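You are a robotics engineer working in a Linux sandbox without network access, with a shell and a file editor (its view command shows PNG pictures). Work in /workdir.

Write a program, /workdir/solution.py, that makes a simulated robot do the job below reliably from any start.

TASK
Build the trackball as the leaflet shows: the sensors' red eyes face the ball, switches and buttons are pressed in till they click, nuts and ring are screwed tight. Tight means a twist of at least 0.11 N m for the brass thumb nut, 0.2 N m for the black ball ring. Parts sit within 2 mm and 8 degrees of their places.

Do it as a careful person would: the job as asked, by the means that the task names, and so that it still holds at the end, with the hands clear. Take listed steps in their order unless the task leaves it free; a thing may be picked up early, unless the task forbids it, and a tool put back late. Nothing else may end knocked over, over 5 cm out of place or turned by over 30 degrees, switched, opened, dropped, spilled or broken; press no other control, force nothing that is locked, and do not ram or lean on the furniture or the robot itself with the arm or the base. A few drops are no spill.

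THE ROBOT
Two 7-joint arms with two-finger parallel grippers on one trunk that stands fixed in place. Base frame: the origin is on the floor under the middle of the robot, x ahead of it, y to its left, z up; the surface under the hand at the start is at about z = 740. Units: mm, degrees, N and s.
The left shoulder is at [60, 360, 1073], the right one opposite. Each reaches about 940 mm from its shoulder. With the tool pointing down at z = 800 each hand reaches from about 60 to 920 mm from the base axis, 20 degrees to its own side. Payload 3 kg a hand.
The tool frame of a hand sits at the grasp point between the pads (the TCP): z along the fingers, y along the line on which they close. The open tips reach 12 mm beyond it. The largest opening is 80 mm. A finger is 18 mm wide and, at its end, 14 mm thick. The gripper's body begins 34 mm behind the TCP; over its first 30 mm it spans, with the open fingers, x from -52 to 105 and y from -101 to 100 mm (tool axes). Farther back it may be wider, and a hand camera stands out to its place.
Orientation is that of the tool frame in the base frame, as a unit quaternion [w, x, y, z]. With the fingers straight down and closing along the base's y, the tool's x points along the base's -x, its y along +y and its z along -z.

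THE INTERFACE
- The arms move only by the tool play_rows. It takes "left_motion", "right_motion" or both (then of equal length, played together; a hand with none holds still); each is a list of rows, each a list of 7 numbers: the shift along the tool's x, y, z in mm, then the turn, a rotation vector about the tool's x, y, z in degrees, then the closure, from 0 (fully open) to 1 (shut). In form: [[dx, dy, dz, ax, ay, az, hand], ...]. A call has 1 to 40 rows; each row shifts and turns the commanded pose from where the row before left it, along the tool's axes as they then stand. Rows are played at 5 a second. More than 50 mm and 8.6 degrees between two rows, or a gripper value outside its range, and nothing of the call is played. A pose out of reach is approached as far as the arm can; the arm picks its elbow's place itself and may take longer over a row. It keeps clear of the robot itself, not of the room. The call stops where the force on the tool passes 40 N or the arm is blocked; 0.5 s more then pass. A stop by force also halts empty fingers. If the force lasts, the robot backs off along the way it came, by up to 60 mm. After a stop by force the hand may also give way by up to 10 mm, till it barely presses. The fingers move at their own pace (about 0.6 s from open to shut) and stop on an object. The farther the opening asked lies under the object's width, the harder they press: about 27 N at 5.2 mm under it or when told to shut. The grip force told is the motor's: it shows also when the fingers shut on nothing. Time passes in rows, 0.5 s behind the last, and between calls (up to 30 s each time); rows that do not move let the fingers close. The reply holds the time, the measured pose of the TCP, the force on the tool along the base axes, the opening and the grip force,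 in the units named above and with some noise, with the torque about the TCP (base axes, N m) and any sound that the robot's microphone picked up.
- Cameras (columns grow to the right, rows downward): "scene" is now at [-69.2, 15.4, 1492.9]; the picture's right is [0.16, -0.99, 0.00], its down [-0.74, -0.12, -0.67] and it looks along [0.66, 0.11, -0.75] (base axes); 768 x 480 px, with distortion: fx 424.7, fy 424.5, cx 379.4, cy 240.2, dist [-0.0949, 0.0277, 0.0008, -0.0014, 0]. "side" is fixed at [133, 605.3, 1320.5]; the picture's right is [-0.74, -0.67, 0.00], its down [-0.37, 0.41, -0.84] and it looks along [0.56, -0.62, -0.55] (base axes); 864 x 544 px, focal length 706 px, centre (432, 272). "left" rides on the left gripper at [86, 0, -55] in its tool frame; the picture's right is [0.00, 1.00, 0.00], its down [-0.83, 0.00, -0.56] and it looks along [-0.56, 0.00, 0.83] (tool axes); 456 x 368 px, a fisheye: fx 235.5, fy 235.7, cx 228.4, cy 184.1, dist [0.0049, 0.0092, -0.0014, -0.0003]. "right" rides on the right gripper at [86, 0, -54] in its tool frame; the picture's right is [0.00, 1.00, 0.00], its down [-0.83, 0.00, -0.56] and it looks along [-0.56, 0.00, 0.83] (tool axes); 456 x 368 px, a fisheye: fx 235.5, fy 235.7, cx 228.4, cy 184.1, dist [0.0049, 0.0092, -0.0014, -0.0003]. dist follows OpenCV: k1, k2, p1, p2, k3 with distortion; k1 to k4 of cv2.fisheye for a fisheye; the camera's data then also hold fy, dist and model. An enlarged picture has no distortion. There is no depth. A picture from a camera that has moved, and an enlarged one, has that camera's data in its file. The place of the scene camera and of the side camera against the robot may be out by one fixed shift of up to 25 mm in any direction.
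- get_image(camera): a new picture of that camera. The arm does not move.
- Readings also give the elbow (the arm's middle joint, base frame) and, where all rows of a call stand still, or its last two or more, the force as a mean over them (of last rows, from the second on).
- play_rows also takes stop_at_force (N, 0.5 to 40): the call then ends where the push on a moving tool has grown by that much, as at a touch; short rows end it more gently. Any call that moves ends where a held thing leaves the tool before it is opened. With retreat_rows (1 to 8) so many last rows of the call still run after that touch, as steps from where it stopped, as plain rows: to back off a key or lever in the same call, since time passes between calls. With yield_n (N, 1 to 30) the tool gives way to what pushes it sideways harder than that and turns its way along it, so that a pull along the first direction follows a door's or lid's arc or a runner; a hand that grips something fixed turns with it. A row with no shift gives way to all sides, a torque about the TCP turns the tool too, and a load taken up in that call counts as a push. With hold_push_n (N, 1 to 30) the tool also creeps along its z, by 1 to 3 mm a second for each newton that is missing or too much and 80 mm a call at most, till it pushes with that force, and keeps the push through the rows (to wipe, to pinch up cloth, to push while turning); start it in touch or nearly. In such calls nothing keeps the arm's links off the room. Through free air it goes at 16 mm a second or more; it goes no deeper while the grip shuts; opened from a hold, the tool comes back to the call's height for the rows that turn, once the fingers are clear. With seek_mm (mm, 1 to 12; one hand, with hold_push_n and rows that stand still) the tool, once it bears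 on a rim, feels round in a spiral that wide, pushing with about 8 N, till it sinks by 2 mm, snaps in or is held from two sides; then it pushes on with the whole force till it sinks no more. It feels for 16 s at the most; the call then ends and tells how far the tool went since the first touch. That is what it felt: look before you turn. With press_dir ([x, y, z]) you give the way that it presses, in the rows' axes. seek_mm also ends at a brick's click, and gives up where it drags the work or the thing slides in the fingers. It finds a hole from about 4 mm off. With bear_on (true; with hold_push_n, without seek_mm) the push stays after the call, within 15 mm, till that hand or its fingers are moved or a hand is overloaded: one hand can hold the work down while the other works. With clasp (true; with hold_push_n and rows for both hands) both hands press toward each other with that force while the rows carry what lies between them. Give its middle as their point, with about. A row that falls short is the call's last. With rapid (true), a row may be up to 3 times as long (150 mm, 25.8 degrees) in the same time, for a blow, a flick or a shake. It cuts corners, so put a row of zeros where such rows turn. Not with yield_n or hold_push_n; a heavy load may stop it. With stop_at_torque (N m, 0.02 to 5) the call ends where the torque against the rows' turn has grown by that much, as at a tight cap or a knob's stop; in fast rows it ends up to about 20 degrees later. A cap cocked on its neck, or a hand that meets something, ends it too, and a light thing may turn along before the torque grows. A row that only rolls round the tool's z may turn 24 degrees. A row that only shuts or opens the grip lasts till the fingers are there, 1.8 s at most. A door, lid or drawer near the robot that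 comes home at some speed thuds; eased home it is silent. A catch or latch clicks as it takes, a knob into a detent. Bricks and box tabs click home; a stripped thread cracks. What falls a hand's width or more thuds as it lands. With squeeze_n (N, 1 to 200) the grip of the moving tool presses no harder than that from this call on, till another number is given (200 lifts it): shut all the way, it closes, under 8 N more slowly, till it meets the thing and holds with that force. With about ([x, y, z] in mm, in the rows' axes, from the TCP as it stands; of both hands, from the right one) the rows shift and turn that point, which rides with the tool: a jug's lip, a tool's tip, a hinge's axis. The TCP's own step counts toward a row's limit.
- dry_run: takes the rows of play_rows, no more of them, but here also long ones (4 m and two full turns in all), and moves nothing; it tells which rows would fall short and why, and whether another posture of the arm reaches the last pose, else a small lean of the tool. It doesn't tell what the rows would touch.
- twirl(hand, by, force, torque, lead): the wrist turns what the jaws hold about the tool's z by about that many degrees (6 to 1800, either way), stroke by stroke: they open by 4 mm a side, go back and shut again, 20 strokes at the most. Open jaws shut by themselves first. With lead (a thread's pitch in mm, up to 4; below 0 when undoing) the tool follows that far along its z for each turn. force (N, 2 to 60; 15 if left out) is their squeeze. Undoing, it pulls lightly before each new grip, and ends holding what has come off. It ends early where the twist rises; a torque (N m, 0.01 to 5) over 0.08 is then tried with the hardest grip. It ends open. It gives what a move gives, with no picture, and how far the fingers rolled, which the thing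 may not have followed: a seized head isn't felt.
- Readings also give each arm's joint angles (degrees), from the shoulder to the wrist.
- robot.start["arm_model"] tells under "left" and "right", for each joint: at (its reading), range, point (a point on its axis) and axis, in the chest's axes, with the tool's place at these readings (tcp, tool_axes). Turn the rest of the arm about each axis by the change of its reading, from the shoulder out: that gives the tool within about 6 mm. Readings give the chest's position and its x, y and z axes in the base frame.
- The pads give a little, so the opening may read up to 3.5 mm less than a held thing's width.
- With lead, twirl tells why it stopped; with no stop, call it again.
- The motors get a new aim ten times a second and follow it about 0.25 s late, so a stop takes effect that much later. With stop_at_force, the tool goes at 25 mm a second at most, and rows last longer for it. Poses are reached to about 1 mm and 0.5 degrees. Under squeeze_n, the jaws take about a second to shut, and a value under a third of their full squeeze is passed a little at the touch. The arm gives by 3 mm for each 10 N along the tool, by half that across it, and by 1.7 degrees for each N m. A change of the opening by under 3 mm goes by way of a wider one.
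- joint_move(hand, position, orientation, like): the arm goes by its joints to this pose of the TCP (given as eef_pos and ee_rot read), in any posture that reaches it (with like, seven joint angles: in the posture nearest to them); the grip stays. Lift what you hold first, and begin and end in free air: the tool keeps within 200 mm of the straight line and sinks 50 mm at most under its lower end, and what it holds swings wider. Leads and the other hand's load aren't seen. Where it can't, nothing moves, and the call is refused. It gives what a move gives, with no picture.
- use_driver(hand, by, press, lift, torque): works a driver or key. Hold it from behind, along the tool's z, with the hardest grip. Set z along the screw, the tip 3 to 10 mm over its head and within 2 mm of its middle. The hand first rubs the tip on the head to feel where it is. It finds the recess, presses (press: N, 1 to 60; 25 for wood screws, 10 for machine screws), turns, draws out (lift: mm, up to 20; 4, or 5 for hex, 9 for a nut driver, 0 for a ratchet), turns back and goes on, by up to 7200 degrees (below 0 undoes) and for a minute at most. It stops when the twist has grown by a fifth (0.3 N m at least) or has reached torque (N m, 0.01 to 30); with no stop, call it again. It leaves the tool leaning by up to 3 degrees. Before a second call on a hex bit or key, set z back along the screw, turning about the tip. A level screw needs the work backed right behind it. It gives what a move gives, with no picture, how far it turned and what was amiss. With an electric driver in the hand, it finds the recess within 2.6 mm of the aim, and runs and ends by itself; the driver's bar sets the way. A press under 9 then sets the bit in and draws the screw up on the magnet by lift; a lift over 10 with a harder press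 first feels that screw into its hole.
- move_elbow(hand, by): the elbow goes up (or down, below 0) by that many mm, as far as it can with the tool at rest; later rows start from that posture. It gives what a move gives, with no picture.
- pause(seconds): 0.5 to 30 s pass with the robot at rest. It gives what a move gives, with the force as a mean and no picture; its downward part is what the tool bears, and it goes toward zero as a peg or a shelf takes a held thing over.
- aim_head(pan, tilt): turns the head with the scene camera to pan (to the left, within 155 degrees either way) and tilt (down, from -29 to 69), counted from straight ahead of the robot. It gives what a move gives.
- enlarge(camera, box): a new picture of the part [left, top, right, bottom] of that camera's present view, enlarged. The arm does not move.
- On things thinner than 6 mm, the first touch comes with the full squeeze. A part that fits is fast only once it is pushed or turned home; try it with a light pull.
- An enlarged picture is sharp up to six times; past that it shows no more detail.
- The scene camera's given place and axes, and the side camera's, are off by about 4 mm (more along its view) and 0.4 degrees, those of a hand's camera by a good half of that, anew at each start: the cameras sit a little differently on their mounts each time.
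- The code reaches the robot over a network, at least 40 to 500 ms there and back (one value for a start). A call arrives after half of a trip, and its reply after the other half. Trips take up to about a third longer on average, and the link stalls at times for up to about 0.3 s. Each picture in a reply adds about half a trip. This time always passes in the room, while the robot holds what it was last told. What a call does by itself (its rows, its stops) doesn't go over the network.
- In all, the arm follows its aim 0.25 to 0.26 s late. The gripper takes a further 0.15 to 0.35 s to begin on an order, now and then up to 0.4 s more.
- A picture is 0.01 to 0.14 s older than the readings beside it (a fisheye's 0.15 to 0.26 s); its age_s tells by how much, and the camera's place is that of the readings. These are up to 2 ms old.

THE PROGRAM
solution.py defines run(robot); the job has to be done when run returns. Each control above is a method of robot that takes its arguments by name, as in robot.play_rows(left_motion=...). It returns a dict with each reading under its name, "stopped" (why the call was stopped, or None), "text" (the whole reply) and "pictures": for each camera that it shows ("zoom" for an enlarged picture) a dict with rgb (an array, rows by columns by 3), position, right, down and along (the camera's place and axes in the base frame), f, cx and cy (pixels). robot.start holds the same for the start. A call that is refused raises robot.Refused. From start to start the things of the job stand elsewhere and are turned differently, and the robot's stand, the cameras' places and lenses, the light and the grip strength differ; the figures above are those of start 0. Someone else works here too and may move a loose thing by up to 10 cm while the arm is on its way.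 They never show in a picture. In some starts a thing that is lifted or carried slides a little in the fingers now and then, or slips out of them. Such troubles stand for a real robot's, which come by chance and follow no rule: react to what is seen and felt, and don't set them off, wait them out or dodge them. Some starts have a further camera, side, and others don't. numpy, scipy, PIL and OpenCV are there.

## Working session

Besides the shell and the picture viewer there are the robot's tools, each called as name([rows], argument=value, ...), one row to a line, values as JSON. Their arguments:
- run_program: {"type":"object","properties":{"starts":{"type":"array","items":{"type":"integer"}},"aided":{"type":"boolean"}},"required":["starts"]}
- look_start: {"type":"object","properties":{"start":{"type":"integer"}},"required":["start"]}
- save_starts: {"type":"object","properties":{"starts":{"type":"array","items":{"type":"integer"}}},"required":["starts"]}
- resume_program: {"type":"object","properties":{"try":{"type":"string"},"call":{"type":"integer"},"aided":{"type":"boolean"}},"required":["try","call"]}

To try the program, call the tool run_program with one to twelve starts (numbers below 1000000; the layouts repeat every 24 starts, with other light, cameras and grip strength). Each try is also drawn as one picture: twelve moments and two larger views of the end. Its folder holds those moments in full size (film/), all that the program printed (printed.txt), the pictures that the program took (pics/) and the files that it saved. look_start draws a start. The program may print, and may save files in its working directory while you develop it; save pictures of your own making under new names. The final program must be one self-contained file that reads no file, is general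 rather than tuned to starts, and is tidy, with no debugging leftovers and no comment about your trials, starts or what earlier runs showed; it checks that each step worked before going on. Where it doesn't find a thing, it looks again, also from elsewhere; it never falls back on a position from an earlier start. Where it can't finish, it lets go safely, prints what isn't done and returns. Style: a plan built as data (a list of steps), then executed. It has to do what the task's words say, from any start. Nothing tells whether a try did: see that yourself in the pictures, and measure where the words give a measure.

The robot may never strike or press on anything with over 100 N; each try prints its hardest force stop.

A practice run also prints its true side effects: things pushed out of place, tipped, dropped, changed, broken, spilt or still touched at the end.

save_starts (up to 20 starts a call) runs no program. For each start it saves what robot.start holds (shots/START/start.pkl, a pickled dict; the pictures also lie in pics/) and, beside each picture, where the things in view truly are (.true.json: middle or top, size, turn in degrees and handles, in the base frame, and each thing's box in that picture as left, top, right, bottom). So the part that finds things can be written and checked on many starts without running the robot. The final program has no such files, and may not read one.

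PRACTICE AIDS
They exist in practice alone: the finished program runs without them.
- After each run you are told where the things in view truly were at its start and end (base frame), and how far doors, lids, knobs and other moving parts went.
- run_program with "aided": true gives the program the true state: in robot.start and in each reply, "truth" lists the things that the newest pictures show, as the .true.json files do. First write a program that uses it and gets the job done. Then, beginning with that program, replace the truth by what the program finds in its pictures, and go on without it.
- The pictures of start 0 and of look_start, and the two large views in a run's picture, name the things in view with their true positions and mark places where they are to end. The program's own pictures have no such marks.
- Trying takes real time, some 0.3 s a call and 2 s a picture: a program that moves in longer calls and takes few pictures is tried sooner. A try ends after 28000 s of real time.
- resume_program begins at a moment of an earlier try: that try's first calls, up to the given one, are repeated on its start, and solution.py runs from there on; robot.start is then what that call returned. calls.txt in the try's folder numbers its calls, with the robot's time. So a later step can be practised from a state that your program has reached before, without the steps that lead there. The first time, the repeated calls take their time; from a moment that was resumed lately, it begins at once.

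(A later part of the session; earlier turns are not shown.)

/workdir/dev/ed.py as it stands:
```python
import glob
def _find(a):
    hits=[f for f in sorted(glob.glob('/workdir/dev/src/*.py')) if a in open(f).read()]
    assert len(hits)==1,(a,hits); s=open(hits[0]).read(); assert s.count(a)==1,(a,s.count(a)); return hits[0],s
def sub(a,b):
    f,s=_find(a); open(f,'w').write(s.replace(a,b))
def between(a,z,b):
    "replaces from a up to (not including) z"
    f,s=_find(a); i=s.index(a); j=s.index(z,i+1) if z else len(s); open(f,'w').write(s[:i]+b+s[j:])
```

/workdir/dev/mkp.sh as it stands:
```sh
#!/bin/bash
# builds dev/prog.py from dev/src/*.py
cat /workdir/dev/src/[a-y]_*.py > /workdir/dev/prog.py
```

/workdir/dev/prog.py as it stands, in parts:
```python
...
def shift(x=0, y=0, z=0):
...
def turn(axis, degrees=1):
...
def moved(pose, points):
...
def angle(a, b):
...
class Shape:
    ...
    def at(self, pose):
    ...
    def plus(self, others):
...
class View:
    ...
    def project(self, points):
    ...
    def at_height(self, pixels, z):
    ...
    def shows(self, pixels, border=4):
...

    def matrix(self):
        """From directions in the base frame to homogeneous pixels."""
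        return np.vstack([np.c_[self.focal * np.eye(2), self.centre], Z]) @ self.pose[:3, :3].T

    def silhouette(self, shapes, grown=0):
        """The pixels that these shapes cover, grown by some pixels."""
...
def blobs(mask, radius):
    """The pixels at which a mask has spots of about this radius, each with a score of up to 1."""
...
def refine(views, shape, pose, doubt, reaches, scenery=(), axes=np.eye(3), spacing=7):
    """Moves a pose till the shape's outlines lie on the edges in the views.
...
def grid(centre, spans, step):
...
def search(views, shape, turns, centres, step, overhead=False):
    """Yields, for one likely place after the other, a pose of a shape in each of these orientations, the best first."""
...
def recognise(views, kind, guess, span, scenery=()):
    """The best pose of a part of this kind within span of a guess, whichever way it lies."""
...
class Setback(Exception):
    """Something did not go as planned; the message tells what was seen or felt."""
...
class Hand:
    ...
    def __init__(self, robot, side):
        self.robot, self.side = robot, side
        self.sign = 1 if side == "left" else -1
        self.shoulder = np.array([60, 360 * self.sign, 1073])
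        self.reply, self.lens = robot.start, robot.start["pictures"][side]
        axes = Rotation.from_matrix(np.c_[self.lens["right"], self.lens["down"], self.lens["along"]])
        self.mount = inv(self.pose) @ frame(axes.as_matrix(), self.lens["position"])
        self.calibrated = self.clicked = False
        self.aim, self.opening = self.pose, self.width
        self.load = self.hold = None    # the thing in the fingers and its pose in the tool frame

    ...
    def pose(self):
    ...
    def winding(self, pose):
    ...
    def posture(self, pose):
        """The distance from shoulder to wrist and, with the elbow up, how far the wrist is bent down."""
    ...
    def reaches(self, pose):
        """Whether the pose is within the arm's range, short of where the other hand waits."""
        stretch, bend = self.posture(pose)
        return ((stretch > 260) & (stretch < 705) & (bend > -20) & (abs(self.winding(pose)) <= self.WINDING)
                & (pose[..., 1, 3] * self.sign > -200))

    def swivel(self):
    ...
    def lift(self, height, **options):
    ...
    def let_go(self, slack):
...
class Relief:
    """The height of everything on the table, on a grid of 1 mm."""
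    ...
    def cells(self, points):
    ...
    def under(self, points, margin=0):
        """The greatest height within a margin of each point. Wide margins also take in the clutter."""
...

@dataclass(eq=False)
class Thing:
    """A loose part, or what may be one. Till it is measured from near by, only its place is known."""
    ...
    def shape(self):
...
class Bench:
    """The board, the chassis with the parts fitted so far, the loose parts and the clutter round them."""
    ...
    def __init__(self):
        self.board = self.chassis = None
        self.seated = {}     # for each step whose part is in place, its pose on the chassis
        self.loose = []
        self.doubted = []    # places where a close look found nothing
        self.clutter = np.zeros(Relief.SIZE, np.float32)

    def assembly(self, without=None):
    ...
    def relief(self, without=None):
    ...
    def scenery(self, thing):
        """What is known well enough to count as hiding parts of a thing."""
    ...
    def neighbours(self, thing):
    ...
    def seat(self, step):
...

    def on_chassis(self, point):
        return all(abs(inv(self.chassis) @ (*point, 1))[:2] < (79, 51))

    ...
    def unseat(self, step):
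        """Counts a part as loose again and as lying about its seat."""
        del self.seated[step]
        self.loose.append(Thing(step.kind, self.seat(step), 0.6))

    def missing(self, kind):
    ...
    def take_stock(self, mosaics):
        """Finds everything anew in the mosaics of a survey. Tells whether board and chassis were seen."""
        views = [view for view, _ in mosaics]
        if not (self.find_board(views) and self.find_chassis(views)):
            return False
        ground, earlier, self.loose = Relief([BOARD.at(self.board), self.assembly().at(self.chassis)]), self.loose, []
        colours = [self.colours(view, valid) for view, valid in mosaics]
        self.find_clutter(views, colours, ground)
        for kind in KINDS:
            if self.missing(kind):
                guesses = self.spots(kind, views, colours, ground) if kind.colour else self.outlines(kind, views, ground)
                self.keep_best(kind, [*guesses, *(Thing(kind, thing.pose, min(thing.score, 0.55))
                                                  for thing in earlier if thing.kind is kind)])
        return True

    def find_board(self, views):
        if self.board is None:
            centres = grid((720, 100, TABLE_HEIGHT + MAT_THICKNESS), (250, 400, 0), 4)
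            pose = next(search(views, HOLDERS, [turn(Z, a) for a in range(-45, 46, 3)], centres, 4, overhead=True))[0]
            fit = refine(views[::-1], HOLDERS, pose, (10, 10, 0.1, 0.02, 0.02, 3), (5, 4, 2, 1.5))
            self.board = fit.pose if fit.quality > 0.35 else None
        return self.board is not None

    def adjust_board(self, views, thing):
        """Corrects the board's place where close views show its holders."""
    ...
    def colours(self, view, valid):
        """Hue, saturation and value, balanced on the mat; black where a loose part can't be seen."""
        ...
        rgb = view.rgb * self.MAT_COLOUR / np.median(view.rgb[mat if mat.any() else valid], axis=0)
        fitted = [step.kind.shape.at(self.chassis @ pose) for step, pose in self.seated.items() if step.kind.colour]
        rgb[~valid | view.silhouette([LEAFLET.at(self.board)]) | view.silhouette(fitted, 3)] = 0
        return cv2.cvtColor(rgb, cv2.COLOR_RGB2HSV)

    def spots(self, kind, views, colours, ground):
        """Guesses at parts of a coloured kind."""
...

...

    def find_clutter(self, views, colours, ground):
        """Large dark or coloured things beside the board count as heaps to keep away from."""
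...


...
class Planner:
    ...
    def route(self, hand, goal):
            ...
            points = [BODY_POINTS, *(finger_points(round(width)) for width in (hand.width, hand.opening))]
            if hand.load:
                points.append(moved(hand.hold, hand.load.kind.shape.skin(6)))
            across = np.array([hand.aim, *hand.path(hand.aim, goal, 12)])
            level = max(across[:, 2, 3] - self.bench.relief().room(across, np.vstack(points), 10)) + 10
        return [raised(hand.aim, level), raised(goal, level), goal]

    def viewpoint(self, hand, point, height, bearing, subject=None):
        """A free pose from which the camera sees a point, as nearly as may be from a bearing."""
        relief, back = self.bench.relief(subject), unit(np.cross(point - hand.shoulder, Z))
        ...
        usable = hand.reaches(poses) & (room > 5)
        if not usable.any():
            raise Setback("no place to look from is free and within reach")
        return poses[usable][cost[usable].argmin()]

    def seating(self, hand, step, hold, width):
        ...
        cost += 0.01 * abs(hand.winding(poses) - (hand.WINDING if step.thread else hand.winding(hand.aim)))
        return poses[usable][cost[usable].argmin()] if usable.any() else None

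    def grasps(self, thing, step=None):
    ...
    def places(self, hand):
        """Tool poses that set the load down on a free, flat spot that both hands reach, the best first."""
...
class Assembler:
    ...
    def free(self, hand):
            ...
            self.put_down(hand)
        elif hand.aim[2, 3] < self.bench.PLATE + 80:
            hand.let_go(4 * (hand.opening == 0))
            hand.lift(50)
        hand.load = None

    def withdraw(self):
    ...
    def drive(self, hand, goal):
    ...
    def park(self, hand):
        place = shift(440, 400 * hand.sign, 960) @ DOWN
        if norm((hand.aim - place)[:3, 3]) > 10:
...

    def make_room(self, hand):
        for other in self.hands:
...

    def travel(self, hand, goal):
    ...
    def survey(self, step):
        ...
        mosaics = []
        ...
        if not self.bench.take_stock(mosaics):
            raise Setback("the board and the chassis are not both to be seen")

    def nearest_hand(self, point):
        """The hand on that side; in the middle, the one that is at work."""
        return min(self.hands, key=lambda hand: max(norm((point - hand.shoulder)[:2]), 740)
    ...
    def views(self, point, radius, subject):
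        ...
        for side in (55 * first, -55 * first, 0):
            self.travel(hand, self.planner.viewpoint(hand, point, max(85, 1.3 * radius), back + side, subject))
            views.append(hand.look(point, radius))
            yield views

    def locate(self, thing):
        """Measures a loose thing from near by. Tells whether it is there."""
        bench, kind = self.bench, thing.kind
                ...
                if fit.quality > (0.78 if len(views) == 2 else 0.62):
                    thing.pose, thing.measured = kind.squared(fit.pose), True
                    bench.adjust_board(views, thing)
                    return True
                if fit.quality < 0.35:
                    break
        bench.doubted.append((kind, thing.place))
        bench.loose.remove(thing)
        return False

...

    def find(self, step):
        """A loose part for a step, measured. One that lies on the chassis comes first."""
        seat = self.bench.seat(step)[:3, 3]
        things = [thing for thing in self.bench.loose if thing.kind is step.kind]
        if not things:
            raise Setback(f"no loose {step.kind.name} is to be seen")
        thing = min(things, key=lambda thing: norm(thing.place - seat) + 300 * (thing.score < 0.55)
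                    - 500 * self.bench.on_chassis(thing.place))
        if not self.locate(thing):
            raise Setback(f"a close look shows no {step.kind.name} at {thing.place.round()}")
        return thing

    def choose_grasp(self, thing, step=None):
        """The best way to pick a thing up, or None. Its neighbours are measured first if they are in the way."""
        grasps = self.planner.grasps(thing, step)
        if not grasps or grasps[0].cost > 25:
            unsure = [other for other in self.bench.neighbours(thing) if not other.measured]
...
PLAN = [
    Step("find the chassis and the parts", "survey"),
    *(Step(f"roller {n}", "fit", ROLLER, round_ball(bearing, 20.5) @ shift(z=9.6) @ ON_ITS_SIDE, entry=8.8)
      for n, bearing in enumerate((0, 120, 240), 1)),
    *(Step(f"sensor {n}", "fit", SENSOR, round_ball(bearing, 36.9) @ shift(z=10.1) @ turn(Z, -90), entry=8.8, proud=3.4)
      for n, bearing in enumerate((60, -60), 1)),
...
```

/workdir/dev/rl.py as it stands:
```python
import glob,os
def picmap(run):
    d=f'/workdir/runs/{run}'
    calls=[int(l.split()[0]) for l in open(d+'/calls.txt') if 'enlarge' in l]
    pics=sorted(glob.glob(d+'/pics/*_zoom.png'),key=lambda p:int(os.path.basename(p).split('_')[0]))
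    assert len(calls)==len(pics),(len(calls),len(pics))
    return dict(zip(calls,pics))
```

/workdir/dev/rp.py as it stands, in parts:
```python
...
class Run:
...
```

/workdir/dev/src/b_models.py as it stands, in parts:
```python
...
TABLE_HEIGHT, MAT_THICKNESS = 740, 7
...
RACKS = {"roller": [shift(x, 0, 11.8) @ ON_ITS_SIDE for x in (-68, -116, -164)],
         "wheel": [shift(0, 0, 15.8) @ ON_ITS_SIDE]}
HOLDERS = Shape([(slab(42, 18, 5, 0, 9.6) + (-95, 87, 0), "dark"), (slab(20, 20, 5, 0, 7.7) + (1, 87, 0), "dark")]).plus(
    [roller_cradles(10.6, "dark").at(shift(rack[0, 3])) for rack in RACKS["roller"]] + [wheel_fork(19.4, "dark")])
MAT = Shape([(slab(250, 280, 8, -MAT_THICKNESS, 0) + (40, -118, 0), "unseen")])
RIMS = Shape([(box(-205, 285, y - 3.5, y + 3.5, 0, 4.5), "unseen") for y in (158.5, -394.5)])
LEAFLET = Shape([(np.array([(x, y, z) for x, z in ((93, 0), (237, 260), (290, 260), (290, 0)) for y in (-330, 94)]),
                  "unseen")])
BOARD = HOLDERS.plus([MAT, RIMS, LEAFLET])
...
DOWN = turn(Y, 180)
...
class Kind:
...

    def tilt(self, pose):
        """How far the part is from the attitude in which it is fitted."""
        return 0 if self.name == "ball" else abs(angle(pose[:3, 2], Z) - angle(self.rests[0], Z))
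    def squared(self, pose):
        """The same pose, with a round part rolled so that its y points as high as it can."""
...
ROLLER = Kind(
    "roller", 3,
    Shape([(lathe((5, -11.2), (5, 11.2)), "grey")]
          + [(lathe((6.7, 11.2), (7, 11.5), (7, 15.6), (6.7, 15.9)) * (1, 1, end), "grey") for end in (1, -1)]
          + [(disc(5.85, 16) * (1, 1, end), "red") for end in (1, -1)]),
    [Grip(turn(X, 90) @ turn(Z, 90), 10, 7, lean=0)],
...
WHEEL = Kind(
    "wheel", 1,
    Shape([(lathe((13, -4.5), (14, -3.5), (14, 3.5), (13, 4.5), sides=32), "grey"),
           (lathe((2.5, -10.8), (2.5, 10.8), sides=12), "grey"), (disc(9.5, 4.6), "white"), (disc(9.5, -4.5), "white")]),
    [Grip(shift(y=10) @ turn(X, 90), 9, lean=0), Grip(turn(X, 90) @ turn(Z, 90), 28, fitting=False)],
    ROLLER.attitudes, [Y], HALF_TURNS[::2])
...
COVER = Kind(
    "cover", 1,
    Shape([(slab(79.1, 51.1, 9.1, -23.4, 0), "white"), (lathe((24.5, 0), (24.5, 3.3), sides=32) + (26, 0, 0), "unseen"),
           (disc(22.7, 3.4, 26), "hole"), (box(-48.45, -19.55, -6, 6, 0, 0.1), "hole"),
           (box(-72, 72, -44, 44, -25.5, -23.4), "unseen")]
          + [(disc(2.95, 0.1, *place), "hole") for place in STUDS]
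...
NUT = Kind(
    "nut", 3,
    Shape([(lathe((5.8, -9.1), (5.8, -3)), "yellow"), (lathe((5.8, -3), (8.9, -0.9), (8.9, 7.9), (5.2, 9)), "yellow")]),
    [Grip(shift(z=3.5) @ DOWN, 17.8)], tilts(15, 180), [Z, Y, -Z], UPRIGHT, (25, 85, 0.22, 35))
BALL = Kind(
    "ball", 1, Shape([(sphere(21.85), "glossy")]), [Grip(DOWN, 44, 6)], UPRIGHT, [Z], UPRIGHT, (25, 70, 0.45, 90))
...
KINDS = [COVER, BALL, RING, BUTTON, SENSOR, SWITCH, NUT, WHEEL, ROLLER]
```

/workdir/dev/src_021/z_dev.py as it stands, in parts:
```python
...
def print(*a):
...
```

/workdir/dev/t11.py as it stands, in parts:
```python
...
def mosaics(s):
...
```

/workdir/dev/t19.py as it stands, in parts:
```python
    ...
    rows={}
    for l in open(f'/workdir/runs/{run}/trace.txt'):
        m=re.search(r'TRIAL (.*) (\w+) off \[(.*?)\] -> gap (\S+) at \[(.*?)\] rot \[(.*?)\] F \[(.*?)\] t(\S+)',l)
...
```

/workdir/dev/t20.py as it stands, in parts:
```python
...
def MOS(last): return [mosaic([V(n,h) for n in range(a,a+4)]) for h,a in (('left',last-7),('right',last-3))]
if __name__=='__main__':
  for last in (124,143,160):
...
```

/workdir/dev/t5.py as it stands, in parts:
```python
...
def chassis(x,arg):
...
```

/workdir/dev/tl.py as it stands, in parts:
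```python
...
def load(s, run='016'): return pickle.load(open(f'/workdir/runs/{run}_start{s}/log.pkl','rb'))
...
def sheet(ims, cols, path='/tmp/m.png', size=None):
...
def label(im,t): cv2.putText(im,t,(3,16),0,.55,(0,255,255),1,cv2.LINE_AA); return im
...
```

View /tmp/m.png

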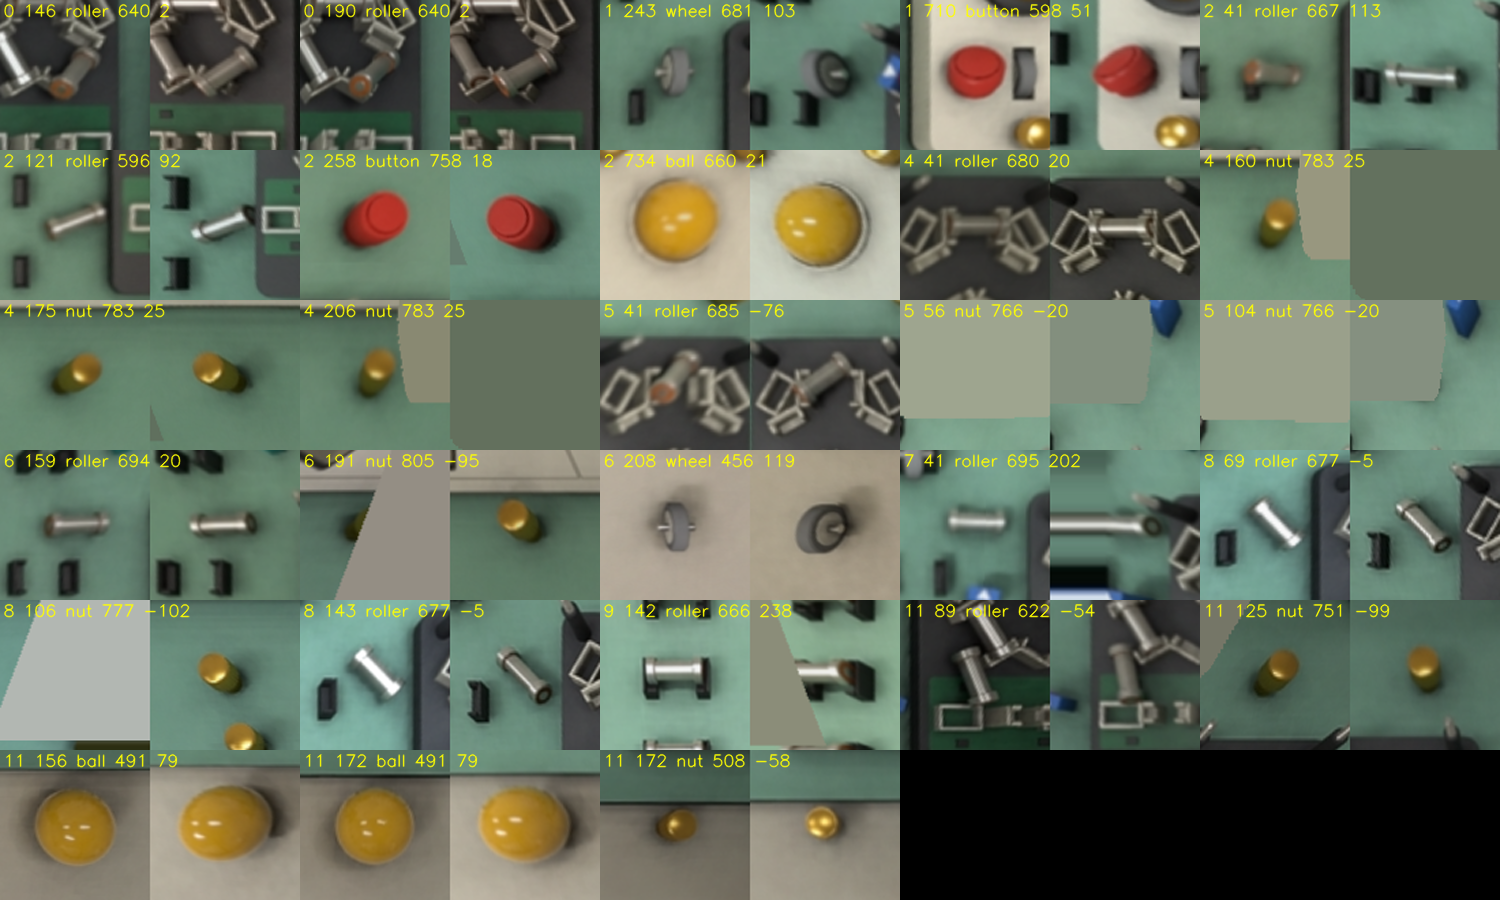

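```bash
cd /workdir/dev; python3 - <<'E'
from ed import *
sub('''        self.loose = []
        self.doubted = []    # places where a close look found nothing
''','''        self.loose = []      # as many things of each kind as are still to be fitted
        self.leads = []      # further guesses, the likeliest first
        self.doubted = []    # places where a close look found nothing
''')
between('''        ground, earlier, self.loose = Relief(''','''    def find_board''','''        ground, earlier = Relief([BOARD.at(self.board), self.assembly().at(self.chassis)]), self.loose
        self.loose, self.leads = [], []
        colours = [self.colours(view, valid) for view, valid in mosaics]
        self.find_clutter(views, colours, ground)
        for kind in KINDS:
            if self.missing(kind):
                self.keep_best(kind, [*self.guesses(kind, views, colours, ground), *(
                    Thing(kind, thing.pose, min(thing.score, 0.55)) for thing in earlier if thing.kind is kind)])
        return True

''')
between('''    def spots(self, kind, views, colours, ground):''','''    def find_clutter''','''    def guesses(self, kind, views, colours, ground):
        """Where parts of a kind may lie: told by colour, by outline or, if small and grey, by standing out."""
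        if kind.colour:
            balls = [BALL.shape.at(thing.pose) for thing in self.loose if thing.kind is BALL and kind is NUT]
            return [thing for view, hsv in zip(views, colours)
                    for thing in self.spots(kind, view, kind.coloured(hsv) & ~view.silhouette(balls, 6), ground)]
        if kind.name not in RACKS:
            return self.outlines(kind, views, ground, grid((630, 0, 0), (300, 600, 0), max(2, kind.radius / 25)))
        racked = [max((self.sighting(kind, view, self.board @ rack) for view in views), key=lambda thing: thing.score)
                  for rack in RACKS[kind.name]]
        found = [thing for thing in racked if thing.score > 0.6]
        if len(found) < self.missing(kind):
            known = [self.assembly().at(self.chassis), HOLDERS.plus([RIMS]).at(self.board),
                     *(thing.shape() for thing in found + self.loose)]
            strays = self.outlines(kind, views, ground, moved(self.chassis, grid((0, 0, 0), (80, 52, 0), 2)))
            for view, hsv in zip(views, colours):
                odd = view.standing_out() & (hsv[..., 2] > 0) & ~view.silhouette(known, 2)
                strays += self.spots(kind, view, odd, ground)
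            found += [Thing(kind, thing.pose, 0.58 * thing.score) for thing in strays + racked]
        return found

    def spots(self, kind, view, mask, ground):
        """Guesses at parts where a mask has spots of their size."""
        size = kind.radius * {BALL: 1, ROLLER: 0.65}.get(kind, 0.9)
        mask = cv2.morphologyEx(mask.astype(np.uint8), cv2.MORPH_CLOSE, np.ones((7, 7)))
        for pixel, score in zip(*blobs(mask, 1.2 * size)):
            place = view.at_height(pixel[None], TABLE_HEIGHT + 3 + size)[0]
            place = view.at_height(pixel[None], min(ground.under(place), self.PLATE + 26) + 0.8 * size)[0]
            slant = np.cos(np.radians(angle(view.origin - place, Z)))
            yield Thing(kind, shift(*place), score * slant * (0.5 if self.clutter[tuple(ground.cells(place))] else 1))

    def outlines(self, kind, views, ground, centres):
        """Guesses at parts where their outline shows about some of these places."""
        found, step = [], norm(centres[1] - centres[0])
        centres[:, 2] = ground.under(centres) - moved(kind.attitudes[0], kind.shape.points)[:, 2].min()
        free = (centres[:, 2] < self.PLATE + 40) & (self.clutter[tuple(ground.cells(centres).T)] == 0)
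        known = [LEAFLET.at(self.board), *(thing.kind.shape.at(thing.pose) for thing in self.loose if thing.score > 0.6),
                 *(kind.shape.at(self.seat(other)) for other in self.seated if other.kind is kind)]
        for view in views:
            near = centres[free & view.shows(view.project(centres))]
            near = near[~view.silhouette(known)[tuple(view.project(near).astype(int).T[::-1])]]
            if len(near):
                for poses in islice(search([view], kind.shape, kind.attitudes, near, step, True), 5):
                    found += [self.sighting(kind, view, pose, step) for pose in poses[:2]]
        return found

    def sighting(self, kind, view, pose, step=2):
        fit = refine([view], kind.shape, pose, (5, 5, 1, 2, 2, 5), (2 * step, 1.5 * step, step, 1),
                     [BOARD.at(self.board)], spacing=3)
        return Thing(kind, fit.pose, fit.quality)

    def keep_best(self, kind, guesses):
        """Takes the best guesses that lie well apart for the parts still to be fitted, and the next best as leads."""
        kept, count = [], self.missing(kind)
        for thing in guesses:
            thing.score -= 0.2 * sum(other is kind and norm(thing.place - place) < 15 for other, place in self.doubted)
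        for thing in sorted(guesses, key=lambda thing: -thing.score):
            if all(norm((thing.place - other.place)[:2]) > max(15, kind.radius) for other in kept):
                kept.append(thing)
        self.loose += kept[:count]
        self.leads += kept[count:count + 5]

    def dismiss(self, thing):
        """Gives up a guess for the next lead."""
        self.doubted.append((thing.kind, thing.place))
        self.loose.remove(thing)
        for lead in [lead for lead in self.leads if lead.kind is thing.kind][:1]:
            self.leads.remove(lead)
            self.loose.append(lead)

''')
sub('''    def tilt(self, pose):
        """How far the part is''','''    def coloured(self, hsv):
        """The pixels that have the part's colour."""
        low, high, palest, darkest = self.colour
        return ((hsv[..., 0] - low) % 360 < high - low) & (hsv[..., 1] > palest) & (hsv[..., 2] > darkest)

    def tilt(self, pose):
        """How far the part is''')
sub('''    def matrix(self):''','''    def standing_out(self):
        """The pixels that differ in colour or clearly in brightness from most of those round them."""
        usual = cv2.medianBlur(self.rgb.clip(0, 255).astype(np.uint8), 61) + 20.0
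        ratio = np.log(self.smooth / usual)
        return (np.ptp(ratio, axis=2) > 0.11) | (abs(ratio.mean(2)) > 0.3)

    def matrix(self):''')
sub('''        bench.doubted.append((kind, thing.place))
        bench.loose.remove(thing)
        return False''','''        bench.dismiss(thing)
        return False''')
E
bash mkp.sh; cat > t30.py <<'E'
from rp import *
import re
from multiprocessing import Pool
def one(a):
    run,only=a; r=Run(run); b=Bench(); out=[]; steps={s.name:s for s in PLAN}; L=open(f'/workdir/runs/{run}/trace.txt').read().split('\n'); first=True
    for i,l in enumerate(L):
        m=re.match(r'\[(\d+) t\d+\]\s+sits (.*?) True',l)
        if m: b.seated[steps[m[2]]]=steps[m[2]].seat
        m=re.match(r'\[(\d+) t\d+\] stock True',l)
        if not m: continue
        n=int(m[1])
        if only and not first and 'MISS' not in L[i+1]: continue
        first=False; b.loose=[]; t0=time.time(); b.take_stock(r.mosaics(n)); dt=time.time()-t0; T={}
        for name,k,rep in [e for e in r.log[:n+1] if e[0]=='enlarge'][-8:]:
            for t in rep.get('truth',[]): T[t['name'],tuple(round(c/4) for c in t['centre'])]=t
        line=''
        for kind in KINDS:
            seats=[b.seat(s)[:3,3] for s in b.seated if s.kind is kind]
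            true=[t for t in T.values() if t['name'].split()[-1]==kind.name and t['centre'][0]<920 and (kind is not BALL or 'yellow' in t['name']) and all(norm((t['centre']-s)[:2])>5 for s in seats)]
            G=[t for t in b.loose+b.leads if t.kind is kind]
            for t in true:
                k=[i for i,g in enumerate(G) if norm((g.place-t['centre'])[:2],np.inf)<(13 if kind is not COVER else 20)]
                if not k or k[0]>=b.missing(kind) or (kind.name in RACKS and G[k[0]].score<.6):
                    line+=f" {kind.name}@{np.round(t['centre']).astype(int)} rank {k[0]+1 if k else None}/{b.missing(kind)}"+(f' s{G[k[0]].score:.2f}' if k else '')
                    if not k or k[0]>=b.missing(kind): line+=' '+str([(*g.place.round().astype(int).tolist(),round(float(g.score),2)) for g in G[:(k[0] if k else 4)] if g.score<.6 or kind.colour]).replace(' ','')
        out.append(f'{run} {n} {dt:.1f}s'+line)
    return out
if __name__=='__main__':
    with Pool(2) as p:
        for o in p.imap(one,[(a,sys.argv[1]=='miss') for a in sys.argv[2:]]): print('\n'.join(l for l in o if 'rank' in l or sys.argv[1]=='v'),flush=True)
E
OMP_NUM_THREADS=1 OPENBLAS_NUM_THREADS=1 timeout 570 python3 t30.py miss 021_start{0,1,2,3,4,5,6,7,8,9,10,11} | grep .
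```

```text
021_start0 146 5.8s roller@[640   2 771] rank None/1 [(531,-43,756,0.42),(519,265,749,0.42),(520,-262,749,0.38),(530,-167,756,0.37)]
021_start0 190 5.8s roller@[640   2 771] rank None/1 [(516,263,749,0.43),(517,172,749,0.42),(518,-126,749,0.38),(731,40,756,0.36)]
021_start1 243 5.7s wheel@[681 103 761] rank 1/1 s0.50
021_start2 121 5.7s roller@[596  92 754] rank 2/1 s0.41 [(529,-50,756,0.43)]
021_start2 258 4.1s button@[758  18 756] rank 3/2 s0.55 [(577,328,751,0.99),(865,370,751,0.59)]
021_start5 56 5.5s nut@[766 -20 756] rank None/3 [(738,-150,756,0.69),(744,-116,756,0.68),(678,-68,768,0.63),(617,24,759,0.32)] roller@[685 -76 771] rank 4/3 s0.40 [(524,184,756,0.42)]
021_start5 104 5.8s nut@[766 -20 756] rank None/3 [(738,-149,756,0.69),(744,-116,756,0.69),(680,-71,768,0.62),(567,24,759,0.38)] roller@[616  38 759] rank 2/3 s0.53 roller@[685 -76 771] rank None/3 [(615,41,756,0.53),(524,184,756,0.42),(660,154,756,0.41)]
021_start6 159 7.2s wheel@[456 119 754] rank 1/1 s0.53 roller@[694  20 754] rank 4/1 s0.40 [(527,136,756,0.45),(528,-146,756,0.43),(527,-268,756,0.41)]
021_start6 191 6.7s nut@[805 -95 756] rank 4/3 s0.63 [(675,-108,782,0.72),(496,-87,749,0.72),(803,83,756,0.64)] wheel@[456 119 754] rank 1/1 s0.41 roller@[694  20 754] rank None/1 [(529,134,756,0.38),(857,-495,749,0.37),(529,-141,756,0.37),(514,83,749,0.36)]
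021_start6 208 7.1s wheel@[456 119 754] rank 1/1 s0.53 roller@[694  20 754] rank 4/1 s0.39 [(527,135,756,0.45),(528,-146,756,0.44),(527,-268,756,0.41)]
021_start8 106 5.2s nut@[ 777 -102  756] rank 4/3 s0.66 [(766,-187,756,0.79),(675,-105,781,0.73),(738,-113,756,0.72)] roller@[677  -5 754] rank None/2 [(636,210,749,0.42),(692,209,749,0.39),(647,155,756,0.39)]
021_start9 142 5.6s button@[809 381 757] rank None/2 [(558,117,751,0.95)] sensor@[784  18 757] rank None/2 [(588,274,757,0.7)] roller@[666 238 759] rank 3/3 s0.51
021_start11 89 5.1s roller@[622 -54 769] rank 5/1 s0.32 [(530,-325,756,0.5),(618,219,749,0.48),(517,56,749,0.35),(518,96,749,0.34)]
021_start11 125 5.2s nut@[751 -99 756] rank 4/3 s0.70 [(510,-57,749,0.92),(513,-223,749,0.81),(708,-231,756,0.79)] roller@[622 -54 769] rank 6/1 s0.37 [(527,-321,756,0.48),(517,42,749,0.41),(520,-149,749,0.4),(518,98,749,0.37),(518,-30,749,0.37)]
021_start11 156 5.1s roller@[622 -54 769] rank 6/1 s0.33 [(530,-324,756,0.5),(618,220,749,0.47),(518,97,749,0.35),(518,43,749,0.35),(599,-108,772,0.34)]
021_start11 172 5.3s roller@[622 -54 769] rank 4/1 s0.38 [(527,-320,756,0.48),(519,-81,749,0.41),(516,43,749,0.41)]
```

```bash
cd /workdir/dev; cat > t31.py <<'E'
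from rp import *
ims=[]
for run,n in (('021_start6',191),('021_start8',106)):
    r=Run(run); b=Bench(); b.take_stock(r.mosaics(12)); M=r.mosaics(n); b.take_stock(M)
    for v,valid in M:
        hsv=b.colours(v,valid); known=[b.assembly().at(b.chassis),HOLDERS.plus([RIMS]).at(b.board),*(t.shape() for t in b.loose if t.kind not in (ROLLER,WHEEL))]
        odd=v.standing_out()&(hsv[...,2]>0)&~v.silhouette(known,2); im=v.rgb[...,::-1].clip(0,255).astype(np.uint8).copy(); im[odd]=im[odd]*.4+(150,0,150)
        ims.append(cv2.resize(im[150:800],None,fx=.75,fy=.75,interpolation=cv2.INTER_AREA))
sheet(ims,2)
E
python3 t31.py
```

```text
(no output)
```

View /tmp/m.png

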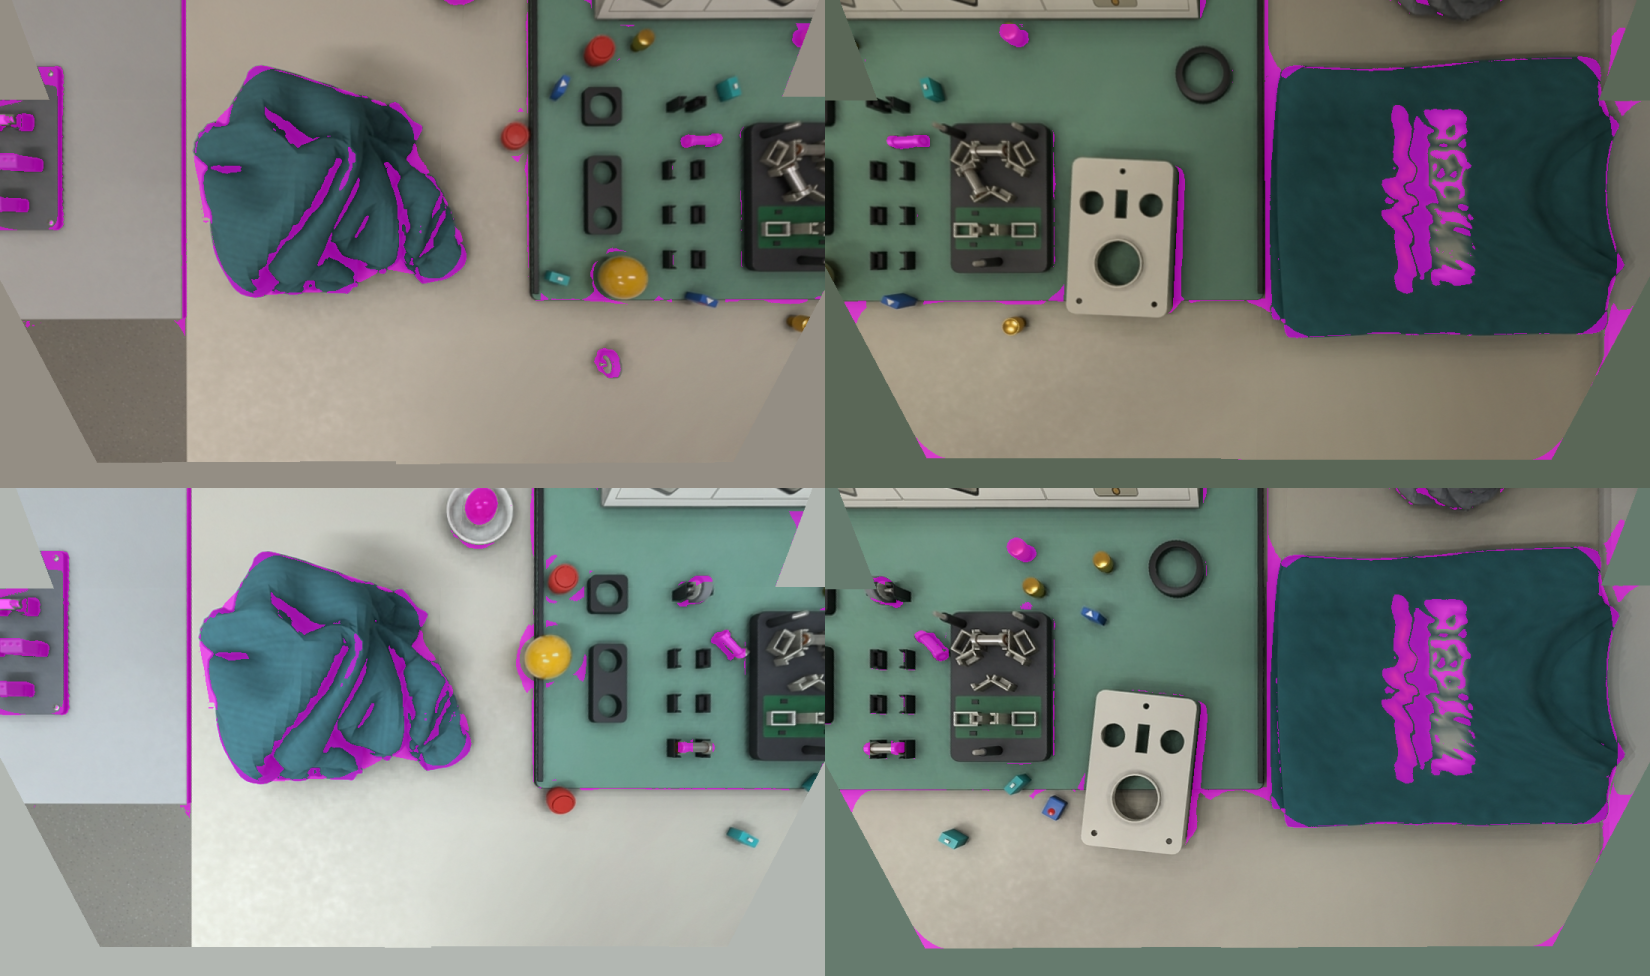

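```bash
cd /workdir/dev; python3 - <<'E'
from ed import *
between('''    def standing_out(self):''','''    def matrix(self):''','''    def standing_out(self, zone):
        """The pixels of a plain zone that differ in colour or clearly in brightness from most of those round them."""
        if not zone.any():
            return zone
        plain = np.where(zone[..., None], self.rgb, np.median(self.rgb[zone], axis=0))
        ratio = np.log(self.smooth / (cv2.medianBlur(plain.clip(0, 255).astype(np.uint8), 61) + 20.0))
        return zone & ((np.ptp(ratio, axis=2) > 0.11) | (abs(ratio.mean(2)) > 0.3))

''')
between('''        if kind.colour:
            balls =''','''    def spots(self''','''        if kind.colour:
            alike = [thing.shape() for thing in self.loose if thing.kind is BALL] + self.fitted(ROLLER)
            return [thing for view, hsv in zip(views, colours) for thing in self.spots(
                kind, view, kind.coloured(hsv) & ~view.silhouette(alike if kind is NUT else [], 3), ground)]
        if kind.name not in RACKS:
            return self.outlines(kind, views, ground, grid((630, 0, 0), (300, 600, 0), max(2, kind.radius / 25)))
        racked = [max((self.sighting(kind, view, self.board @ rack) for view in views), key=lambda thing: thing.score)
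                  for rack in RACKS[kind.name]]
        found = [thing for thing in racked if thing.score > SURE]
        if len(found) < self.missing(kind):
            known = [self.assembly().at(self.chassis), HOLDERS.plus([RIMS]).at(self.board),
                     *(thing.shape() for thing in found + self.loose)]
            strays = racked + self.outlines(kind, views, ground, moved(self.chassis, grid((0, 0, 0), (80, 52, 0), 2)))
            for view, hsv in zip(views, colours):
                free, mat = (hsv[..., 2] > 0) & ~view.silhouette(known, 2), view.silhouette([MAT.at(self.board)])
                free &= cv2.morphologyEx(mat.astype(np.uint8), cv2.MORPH_GRADIENT, np.ones((11, 11))) == 0
                strays += self.spots(kind, view, view.standing_out(free & mat) | view.standing_out(free & ~mat), ground)
            found += [Thing(kind, thing.pose, thing.score * (0.55 - norm(thing.place - self.chassis[:3, 3]) / 2000))
                      for thing in strays]
        return found

''')
sub('''if thing.score > 0.6),
                 *(kind.shape.at(self.seat(other)) for other in self.seated if other.kind is kind)]''','''if thing.score > SURE),
                 *self.fitted(kind)]''')
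sub('''        fitted = [step.kind.shape.at(self.chassis @ pose) for step, pose in self.seated.items() if step.kind.colour]
''','''        fitted = self.fitted(*(kind for kind in KINDS if kind.colour))
''')
sub('''    def on_chassis(self, point):''','''    def fitted(self, *kinds):
        return [step.kind.shape.at(self.seat(step)) for step in self.seated if step.kind in kinds]

    def on_chassis(self, point):''')
sub('''@dataclass(eq=False)
class Thing:''','''SURE = 0.6    # the score above which a guess is trusted till its turn comes


@dataclass(eq=False)
class Thing:''')
sub('''        self.loose.append(Thing(step.kind, self.seat(step), 0.6))
''','''        self.loose.append(Thing(step.kind, self.seat(step), SURE))

    def lose(self, kind, point):
        """Counts a part as having fallen from a point."""
        height = self.relief().under(point) + 0.4 * kind.radius
        self.loose.append(Thing(kind, shift(*point[:2], height) @ kind.attitudes[0], SURE))
''')
between('''    def find(self, step):''','''    def choose_grasp''','''    def find(self, step):
        """A loose part for a step, measured. Doubtful guesses are checked first; a part on the chassis comes first."""
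        bench, seat = self.bench, self.bench.seat(step)[:3, 3]
        while True:
            things = [thing for thing in bench.loose if thing.kind is step.kind]
            if not things:
                raise Setback(f"no loose {step.kind.name} is to be seen")
            best = min(things, key=lambda thing: norm(thing.place - seat) - 500 * bench.on_chassis(thing.place))
            doubtful = [thing for thing in bench.loose
                        if bench.on_chassis(thing.place) or (thing in things and thing.score <= SURE)]
            unmeasured = [thing for thing in (*doubtful, best) if not thing.measured]
            if not unmeasured:
                return best
            self.locate(unmeasured[0])

''')
sub('''                    thing.pose, thing.measured = kind.squared(fit.pose), True
                    bench.adjust_board(views, thing)
                    return True''','''                    bench.adjust_board(views, thing)
                    return bench.settle(thing, kind.squared(fit.pose))''')
sub('''        bench.dismiss(thing)
        return False''','''        bench.dismiss(thing)''')
sub('''        """Measures a loose thing from near by. Tells whether it is there."""''','''        """Measures a loose thing from near by, or gives it up if it isn't there."""''')
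sub('''                    bench.adjust_board(views, thing)
                    return bench.settle(thing, kind.squared(fit.pose))''','''                    known = [other.place for other in bench.loose if other.measured] + [
                        bench.seat(step)[:3, 3] for step in bench.seated if step.kind is kind]
                    if all(norm(place - fit.pose[:3, 3]) > 6 for place in known):
                        thing.pose, thing.measured = kind.squared(fit.pose), True
                        bench.adjust_board(views, thing)
                        return
                    break''')
sub('''        elif hand.aim[2, 3] < self.bench.PLATE + 80:
            hand.let_go(4 * (hand.opening == 0))
            hand.lift(50)
        hand.load = None
''','''            return
        if hand.load:
            self.bench.lose(hand.load.kind, (hand.pose @ hand.hold)[:3, 3])
            hand.load = hand.hold = None
        if hand.aim[2, 3] < self.bench.PLATE + 80:
            hand.let_go(4 * (hand.opening == 0))
            hand.lift(50)
''')
# parking
sub('''        self.calibrated = self.clicked = False
''','''        self.calibrated = self.clicked = False
        self.bias = 0    # how far the work lies off the robot's middle toward this hand's side
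''')
sub('''(pose[..., 1, 3] * self.sign > -200))
''','''(pose[..., 1, 3] * self.sign > max(self.bias, 0) - 200))

    def berth(self):
        """Where the hand waits: edge on, out of the other's way and never far to the side of the work."""
        return shift(460, self.sign * (400 + min(self.bias, 0)), 960) @ turn(Z, -90 * self.sign) @ DOWN
''')
between('''        place = shift(440, 400 * hand.sign, 960) @ DOWN''','''    def make_room''','''        if self.bench.chassis is not None and norm((hand.aim - hand.berth())[:3, 3]) > 10:
            self.drive(hand, hand.berth())

''')
sub('''            raise Setback("the board and the chassis are not both to be seen")
''','''            raise Setback("the board and the chassis are not both to be seen")
        for hand in self.hands:
            hand.bias = hand.sign * self.bench.chassis[1, 3]
''')
E
bash mkp.sh; OMP_NUM_THREADS=1 OPENBLAS_NUM_THREADS=1 timeout 570 python3 t30.py miss 021_start{0,1,2,3,4,5,6,7,8,9,10,11} | grep .
```

```text
021_start0 146 5.7s roller@[640   2 771] rank None/1 [(600,49,772,0.29),(573,-41,756,0.29),(600,-11,772,0.29),(538,-168,756,0.29)]
021_start0 190 5.8s roller@[640   2 771] rank 1/1 s0.28
021_start1 243 5.7s wheel@[681 103 761] rank 1/1 s0.41
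021_start2 121 5.8s roller@[596  92 754] rank 1/1 s0.35
021_start2 258 4.1s button@[758  18 756] rank 3/2 s0.55 [(577,328,751,0.99),(865,370,751,0.59)]
021_start5 56 5.7s nut@[766 -20 756] rank None/3 [(738,-150,756,0.69),(744,-116,756,0.68),(678,-68,768,0.63),(617,24,759,0.32)] roller@[685 -76 771] rank 4/3 s0.36 [(530,-196,756,0.39)]
021_start5 104 5.6s nut@[766 -20 756] rank None/3 [(738,-149,756,0.69),(744,-116,756,0.69),(680,-71,768,0.62),(567,24,759,0.38)] roller@[616  38 759] rank 2/3 s0.45 roller@[685 -76 771] rank None/3 [(615,41,756,0.45),(530,-196,756,0.39),(540,-335,756,0.25)]
021_start6 159 7.3s wheel@[456 119 754] rank 1/1 s0.38 roller@[694  20 754] rank 1/1 s0.34
021_start6 191 6.7s wheel@[456 119 754] rank 3/1 s0.29 [(537,-268,757,0.3),(511,-65,750,0.3)] roller@[694  20 754] rank 4/1 s0.27 [(510,-64,749,0.32),(562,-269,756,0.3),(694,36,756,0.29)]
021_start6 208 7.5s wheel@[456 119 754] rank 1/1 s0.38 roller@[694  20 754] rank 3/1 s0.33 [(575,-138,756,0.37),(535,-268,756,0.33)]
021_start8 106 5.4s roller@[677  -5 754] rank 5/2 s0.27 [(508,-101,749,0.32),(536,-289,756,0.29),(509,86,749,0.27)]
021_start9 142 5.9s button@[809 381 757] rank None/2 [(558,117,751,0.95)] sensor@[784  18 757] rank None/2 [(588,274,757,0.7)] roller@[666 238 759] rank 3/3 s0.43
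021_start11 89 5.4s roller@[622 -54 769] rank 1/1 s0.29
021_start11 125 5.5s nut@[751 -99 756] rank 4/3 s0.70 [(510,-57,749,0.92),(513,-223,749,0.81),(708,-231,756,0.79)] roller@[622 -54 769] rank 1/1 s0.34
021_start11 156 5.4s roller@[622 -54 769] rank 2/1 s0.30 [(599,-108,772,0.31)]
021_start11 172 5.4s roller@[622 -54 769] rank 2/1 s0.35 [(509,-153,749,0.36)]
```

```bash
cd /workdir/dev; python3 - <<'E'
from ed import *
sub('''thing.pose, thing.measured = kind.squared(fit.pose), True''','''thing.pose, thing.score, thing.measured = kind.squared(fit.pose), 1, True''')
between('''        """Whether the pose is within the arm's range, short''','''    def berth''','''        """Whether the pose is within the arm's range, near the work and short of where the other hand waits."""
        (stretch, bend), aside = self.posture(pose), pose[..., 1, 3] * self.sign
        return ((stretch > 260) & (stretch < 705) & (bend > -20) & (abs(self.winding(pose)) <= self.WINDING)
                & (aside > max(self.bias, 0) - 200) & (aside < self.bias + 470))

''')
sub('''from a bearing."""''','''from a bearing, or None."""''')
sub('''        if not usable.any():
            raise Setback("no place to look from is free and within reach")
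        return poses[usable][cost[usable].argmin()]
''','''        return poses[usable][cost[usable].argmin()] if usable.any() else None
''')
sub('''            self.travel(hand, self.planner.viewpoint(hand, point, max(85, 1.3 * radius), back + side, subject))
''','''            pose = self.planner.viewpoint(hand, point, max(85, 1.3 * radius), back + side, subject)
            if pose is None:
                return
            self.travel(hand, pose)
''')
E
bash mkp.sh; cat > t32.py <<'E'
from rp import *
import re
cases=[]
for s in (0,2,3,4,5,6,8,10,11):
    run=f'021_start{s}'; r=Run(run); b=Bench(); steps={x.name:x for x in PLAN}; L=open(f'/workdir/runs/{run}/trace.txt').read().split('\n')
    b.take_stock(r.mosaics(12)); end=next(i for i,l in enumerate(L) if 'grasp None' in l); end=next(i for i in range(end,len(L)) if '!!' in L[i] or 'grasp ' in L[i] and 'None' not in L[i]); st=max(i for i in range(end) if 'stock True' in L[i])
    for l in L[:st]:
        m=re.match(r'\[(\d+) t\d+\]\s+sits (.*?) True',l)
        if m: b.seated[steps[m[2]]]=steps[m[2]].seat
    b.loose=[]; b.take_stock(r.mosaics(int(L[st][1:].split()[0]))); first=None; name=[l for l in L[:end] if '== fit' in l][-1].split('== fit ')[1]
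    for l in L[st:end]:
        m=re.match(r'\[(\d+) t\d+\]\s+recognise (\w+) (\d) q([\d.]+) \[(.*?)\]',l)
        if m and float(m[4])>.62:
            kind=[k for k in KINDS if k.name==m[2]][0]; p=np.array([float(x) for x in m[5].split()]); ns=[n for n in range(int(m[1]),0,-1) if r.log[n][0]=='enlarge'][:int(m[3])][::-1]
            views=[r.view(n) for n in ns]; th=Thing(kind,shift(*p)); b.loose=[t for t in b.loose if norm(t.place-p)>16 or t.kind is not kind]
            f=recognise(views,kind,p,6,b.scenery(th)); th.pose,th.measured=kind.squared(f.pose),True; b.loose.append(th); b.adjust_board(views,th)
            if first is None or norm(first.place-p)<3: first=th; pics=ns
    b.loose=[t for t in b.loose if t.measured or t.score>.6 and not b.on_chassis(t.place)]
    print(s,name,first.place,first.kind.tilt(first.pose),[(t.kind.name,t.measured) for t in b.neighbours(first)])
    cases.append(dict(start=s,step=name,board=b.board,chassis=b.chassis,clutter=b.clutter,seated=[x.name for x in b.seated],things=[(t.kind.name,t.pose,t.measured,t is first) for t in b.loose],pic=r.pm[pics[0]]))
pickle.dump(cases,open('cases.pkl','wb'))
sheet([label(cv2.resize(cv2.imread(c['pic']),(300,300)),str(c['start'])) for c in cases],5)
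E
python3 t32.py
```

```text
0 roller 3 [639.98   2.58 771.49] 21.6999405935194 [('cover', True)]
2 sensor 2 [675.25 -12.26 771.07] 90.17219114763921 []
3 roller 2 [660.16  10.88 759.1 ] 20.879944765515702 []
4 sensor 2 [657.41  25.03 767.92] 90.2869883587526 []
5 roller 1 [684.63 -76.24 770.43] 18.52440469327837 []
6 roller 3 [602.53  -5.52 753.88] 0.21276061793798817 []
8 roller 2 [677.14  -5.42 753.24] 0.2848646707159901 []
10 roller 1 [691.77  11.72 754.19] 0.04414997156136735 [('wheel', True)]
11 roller 3 [621.97 -54.45 768.54] 10.21636964948307 [('sensor', True)]
```

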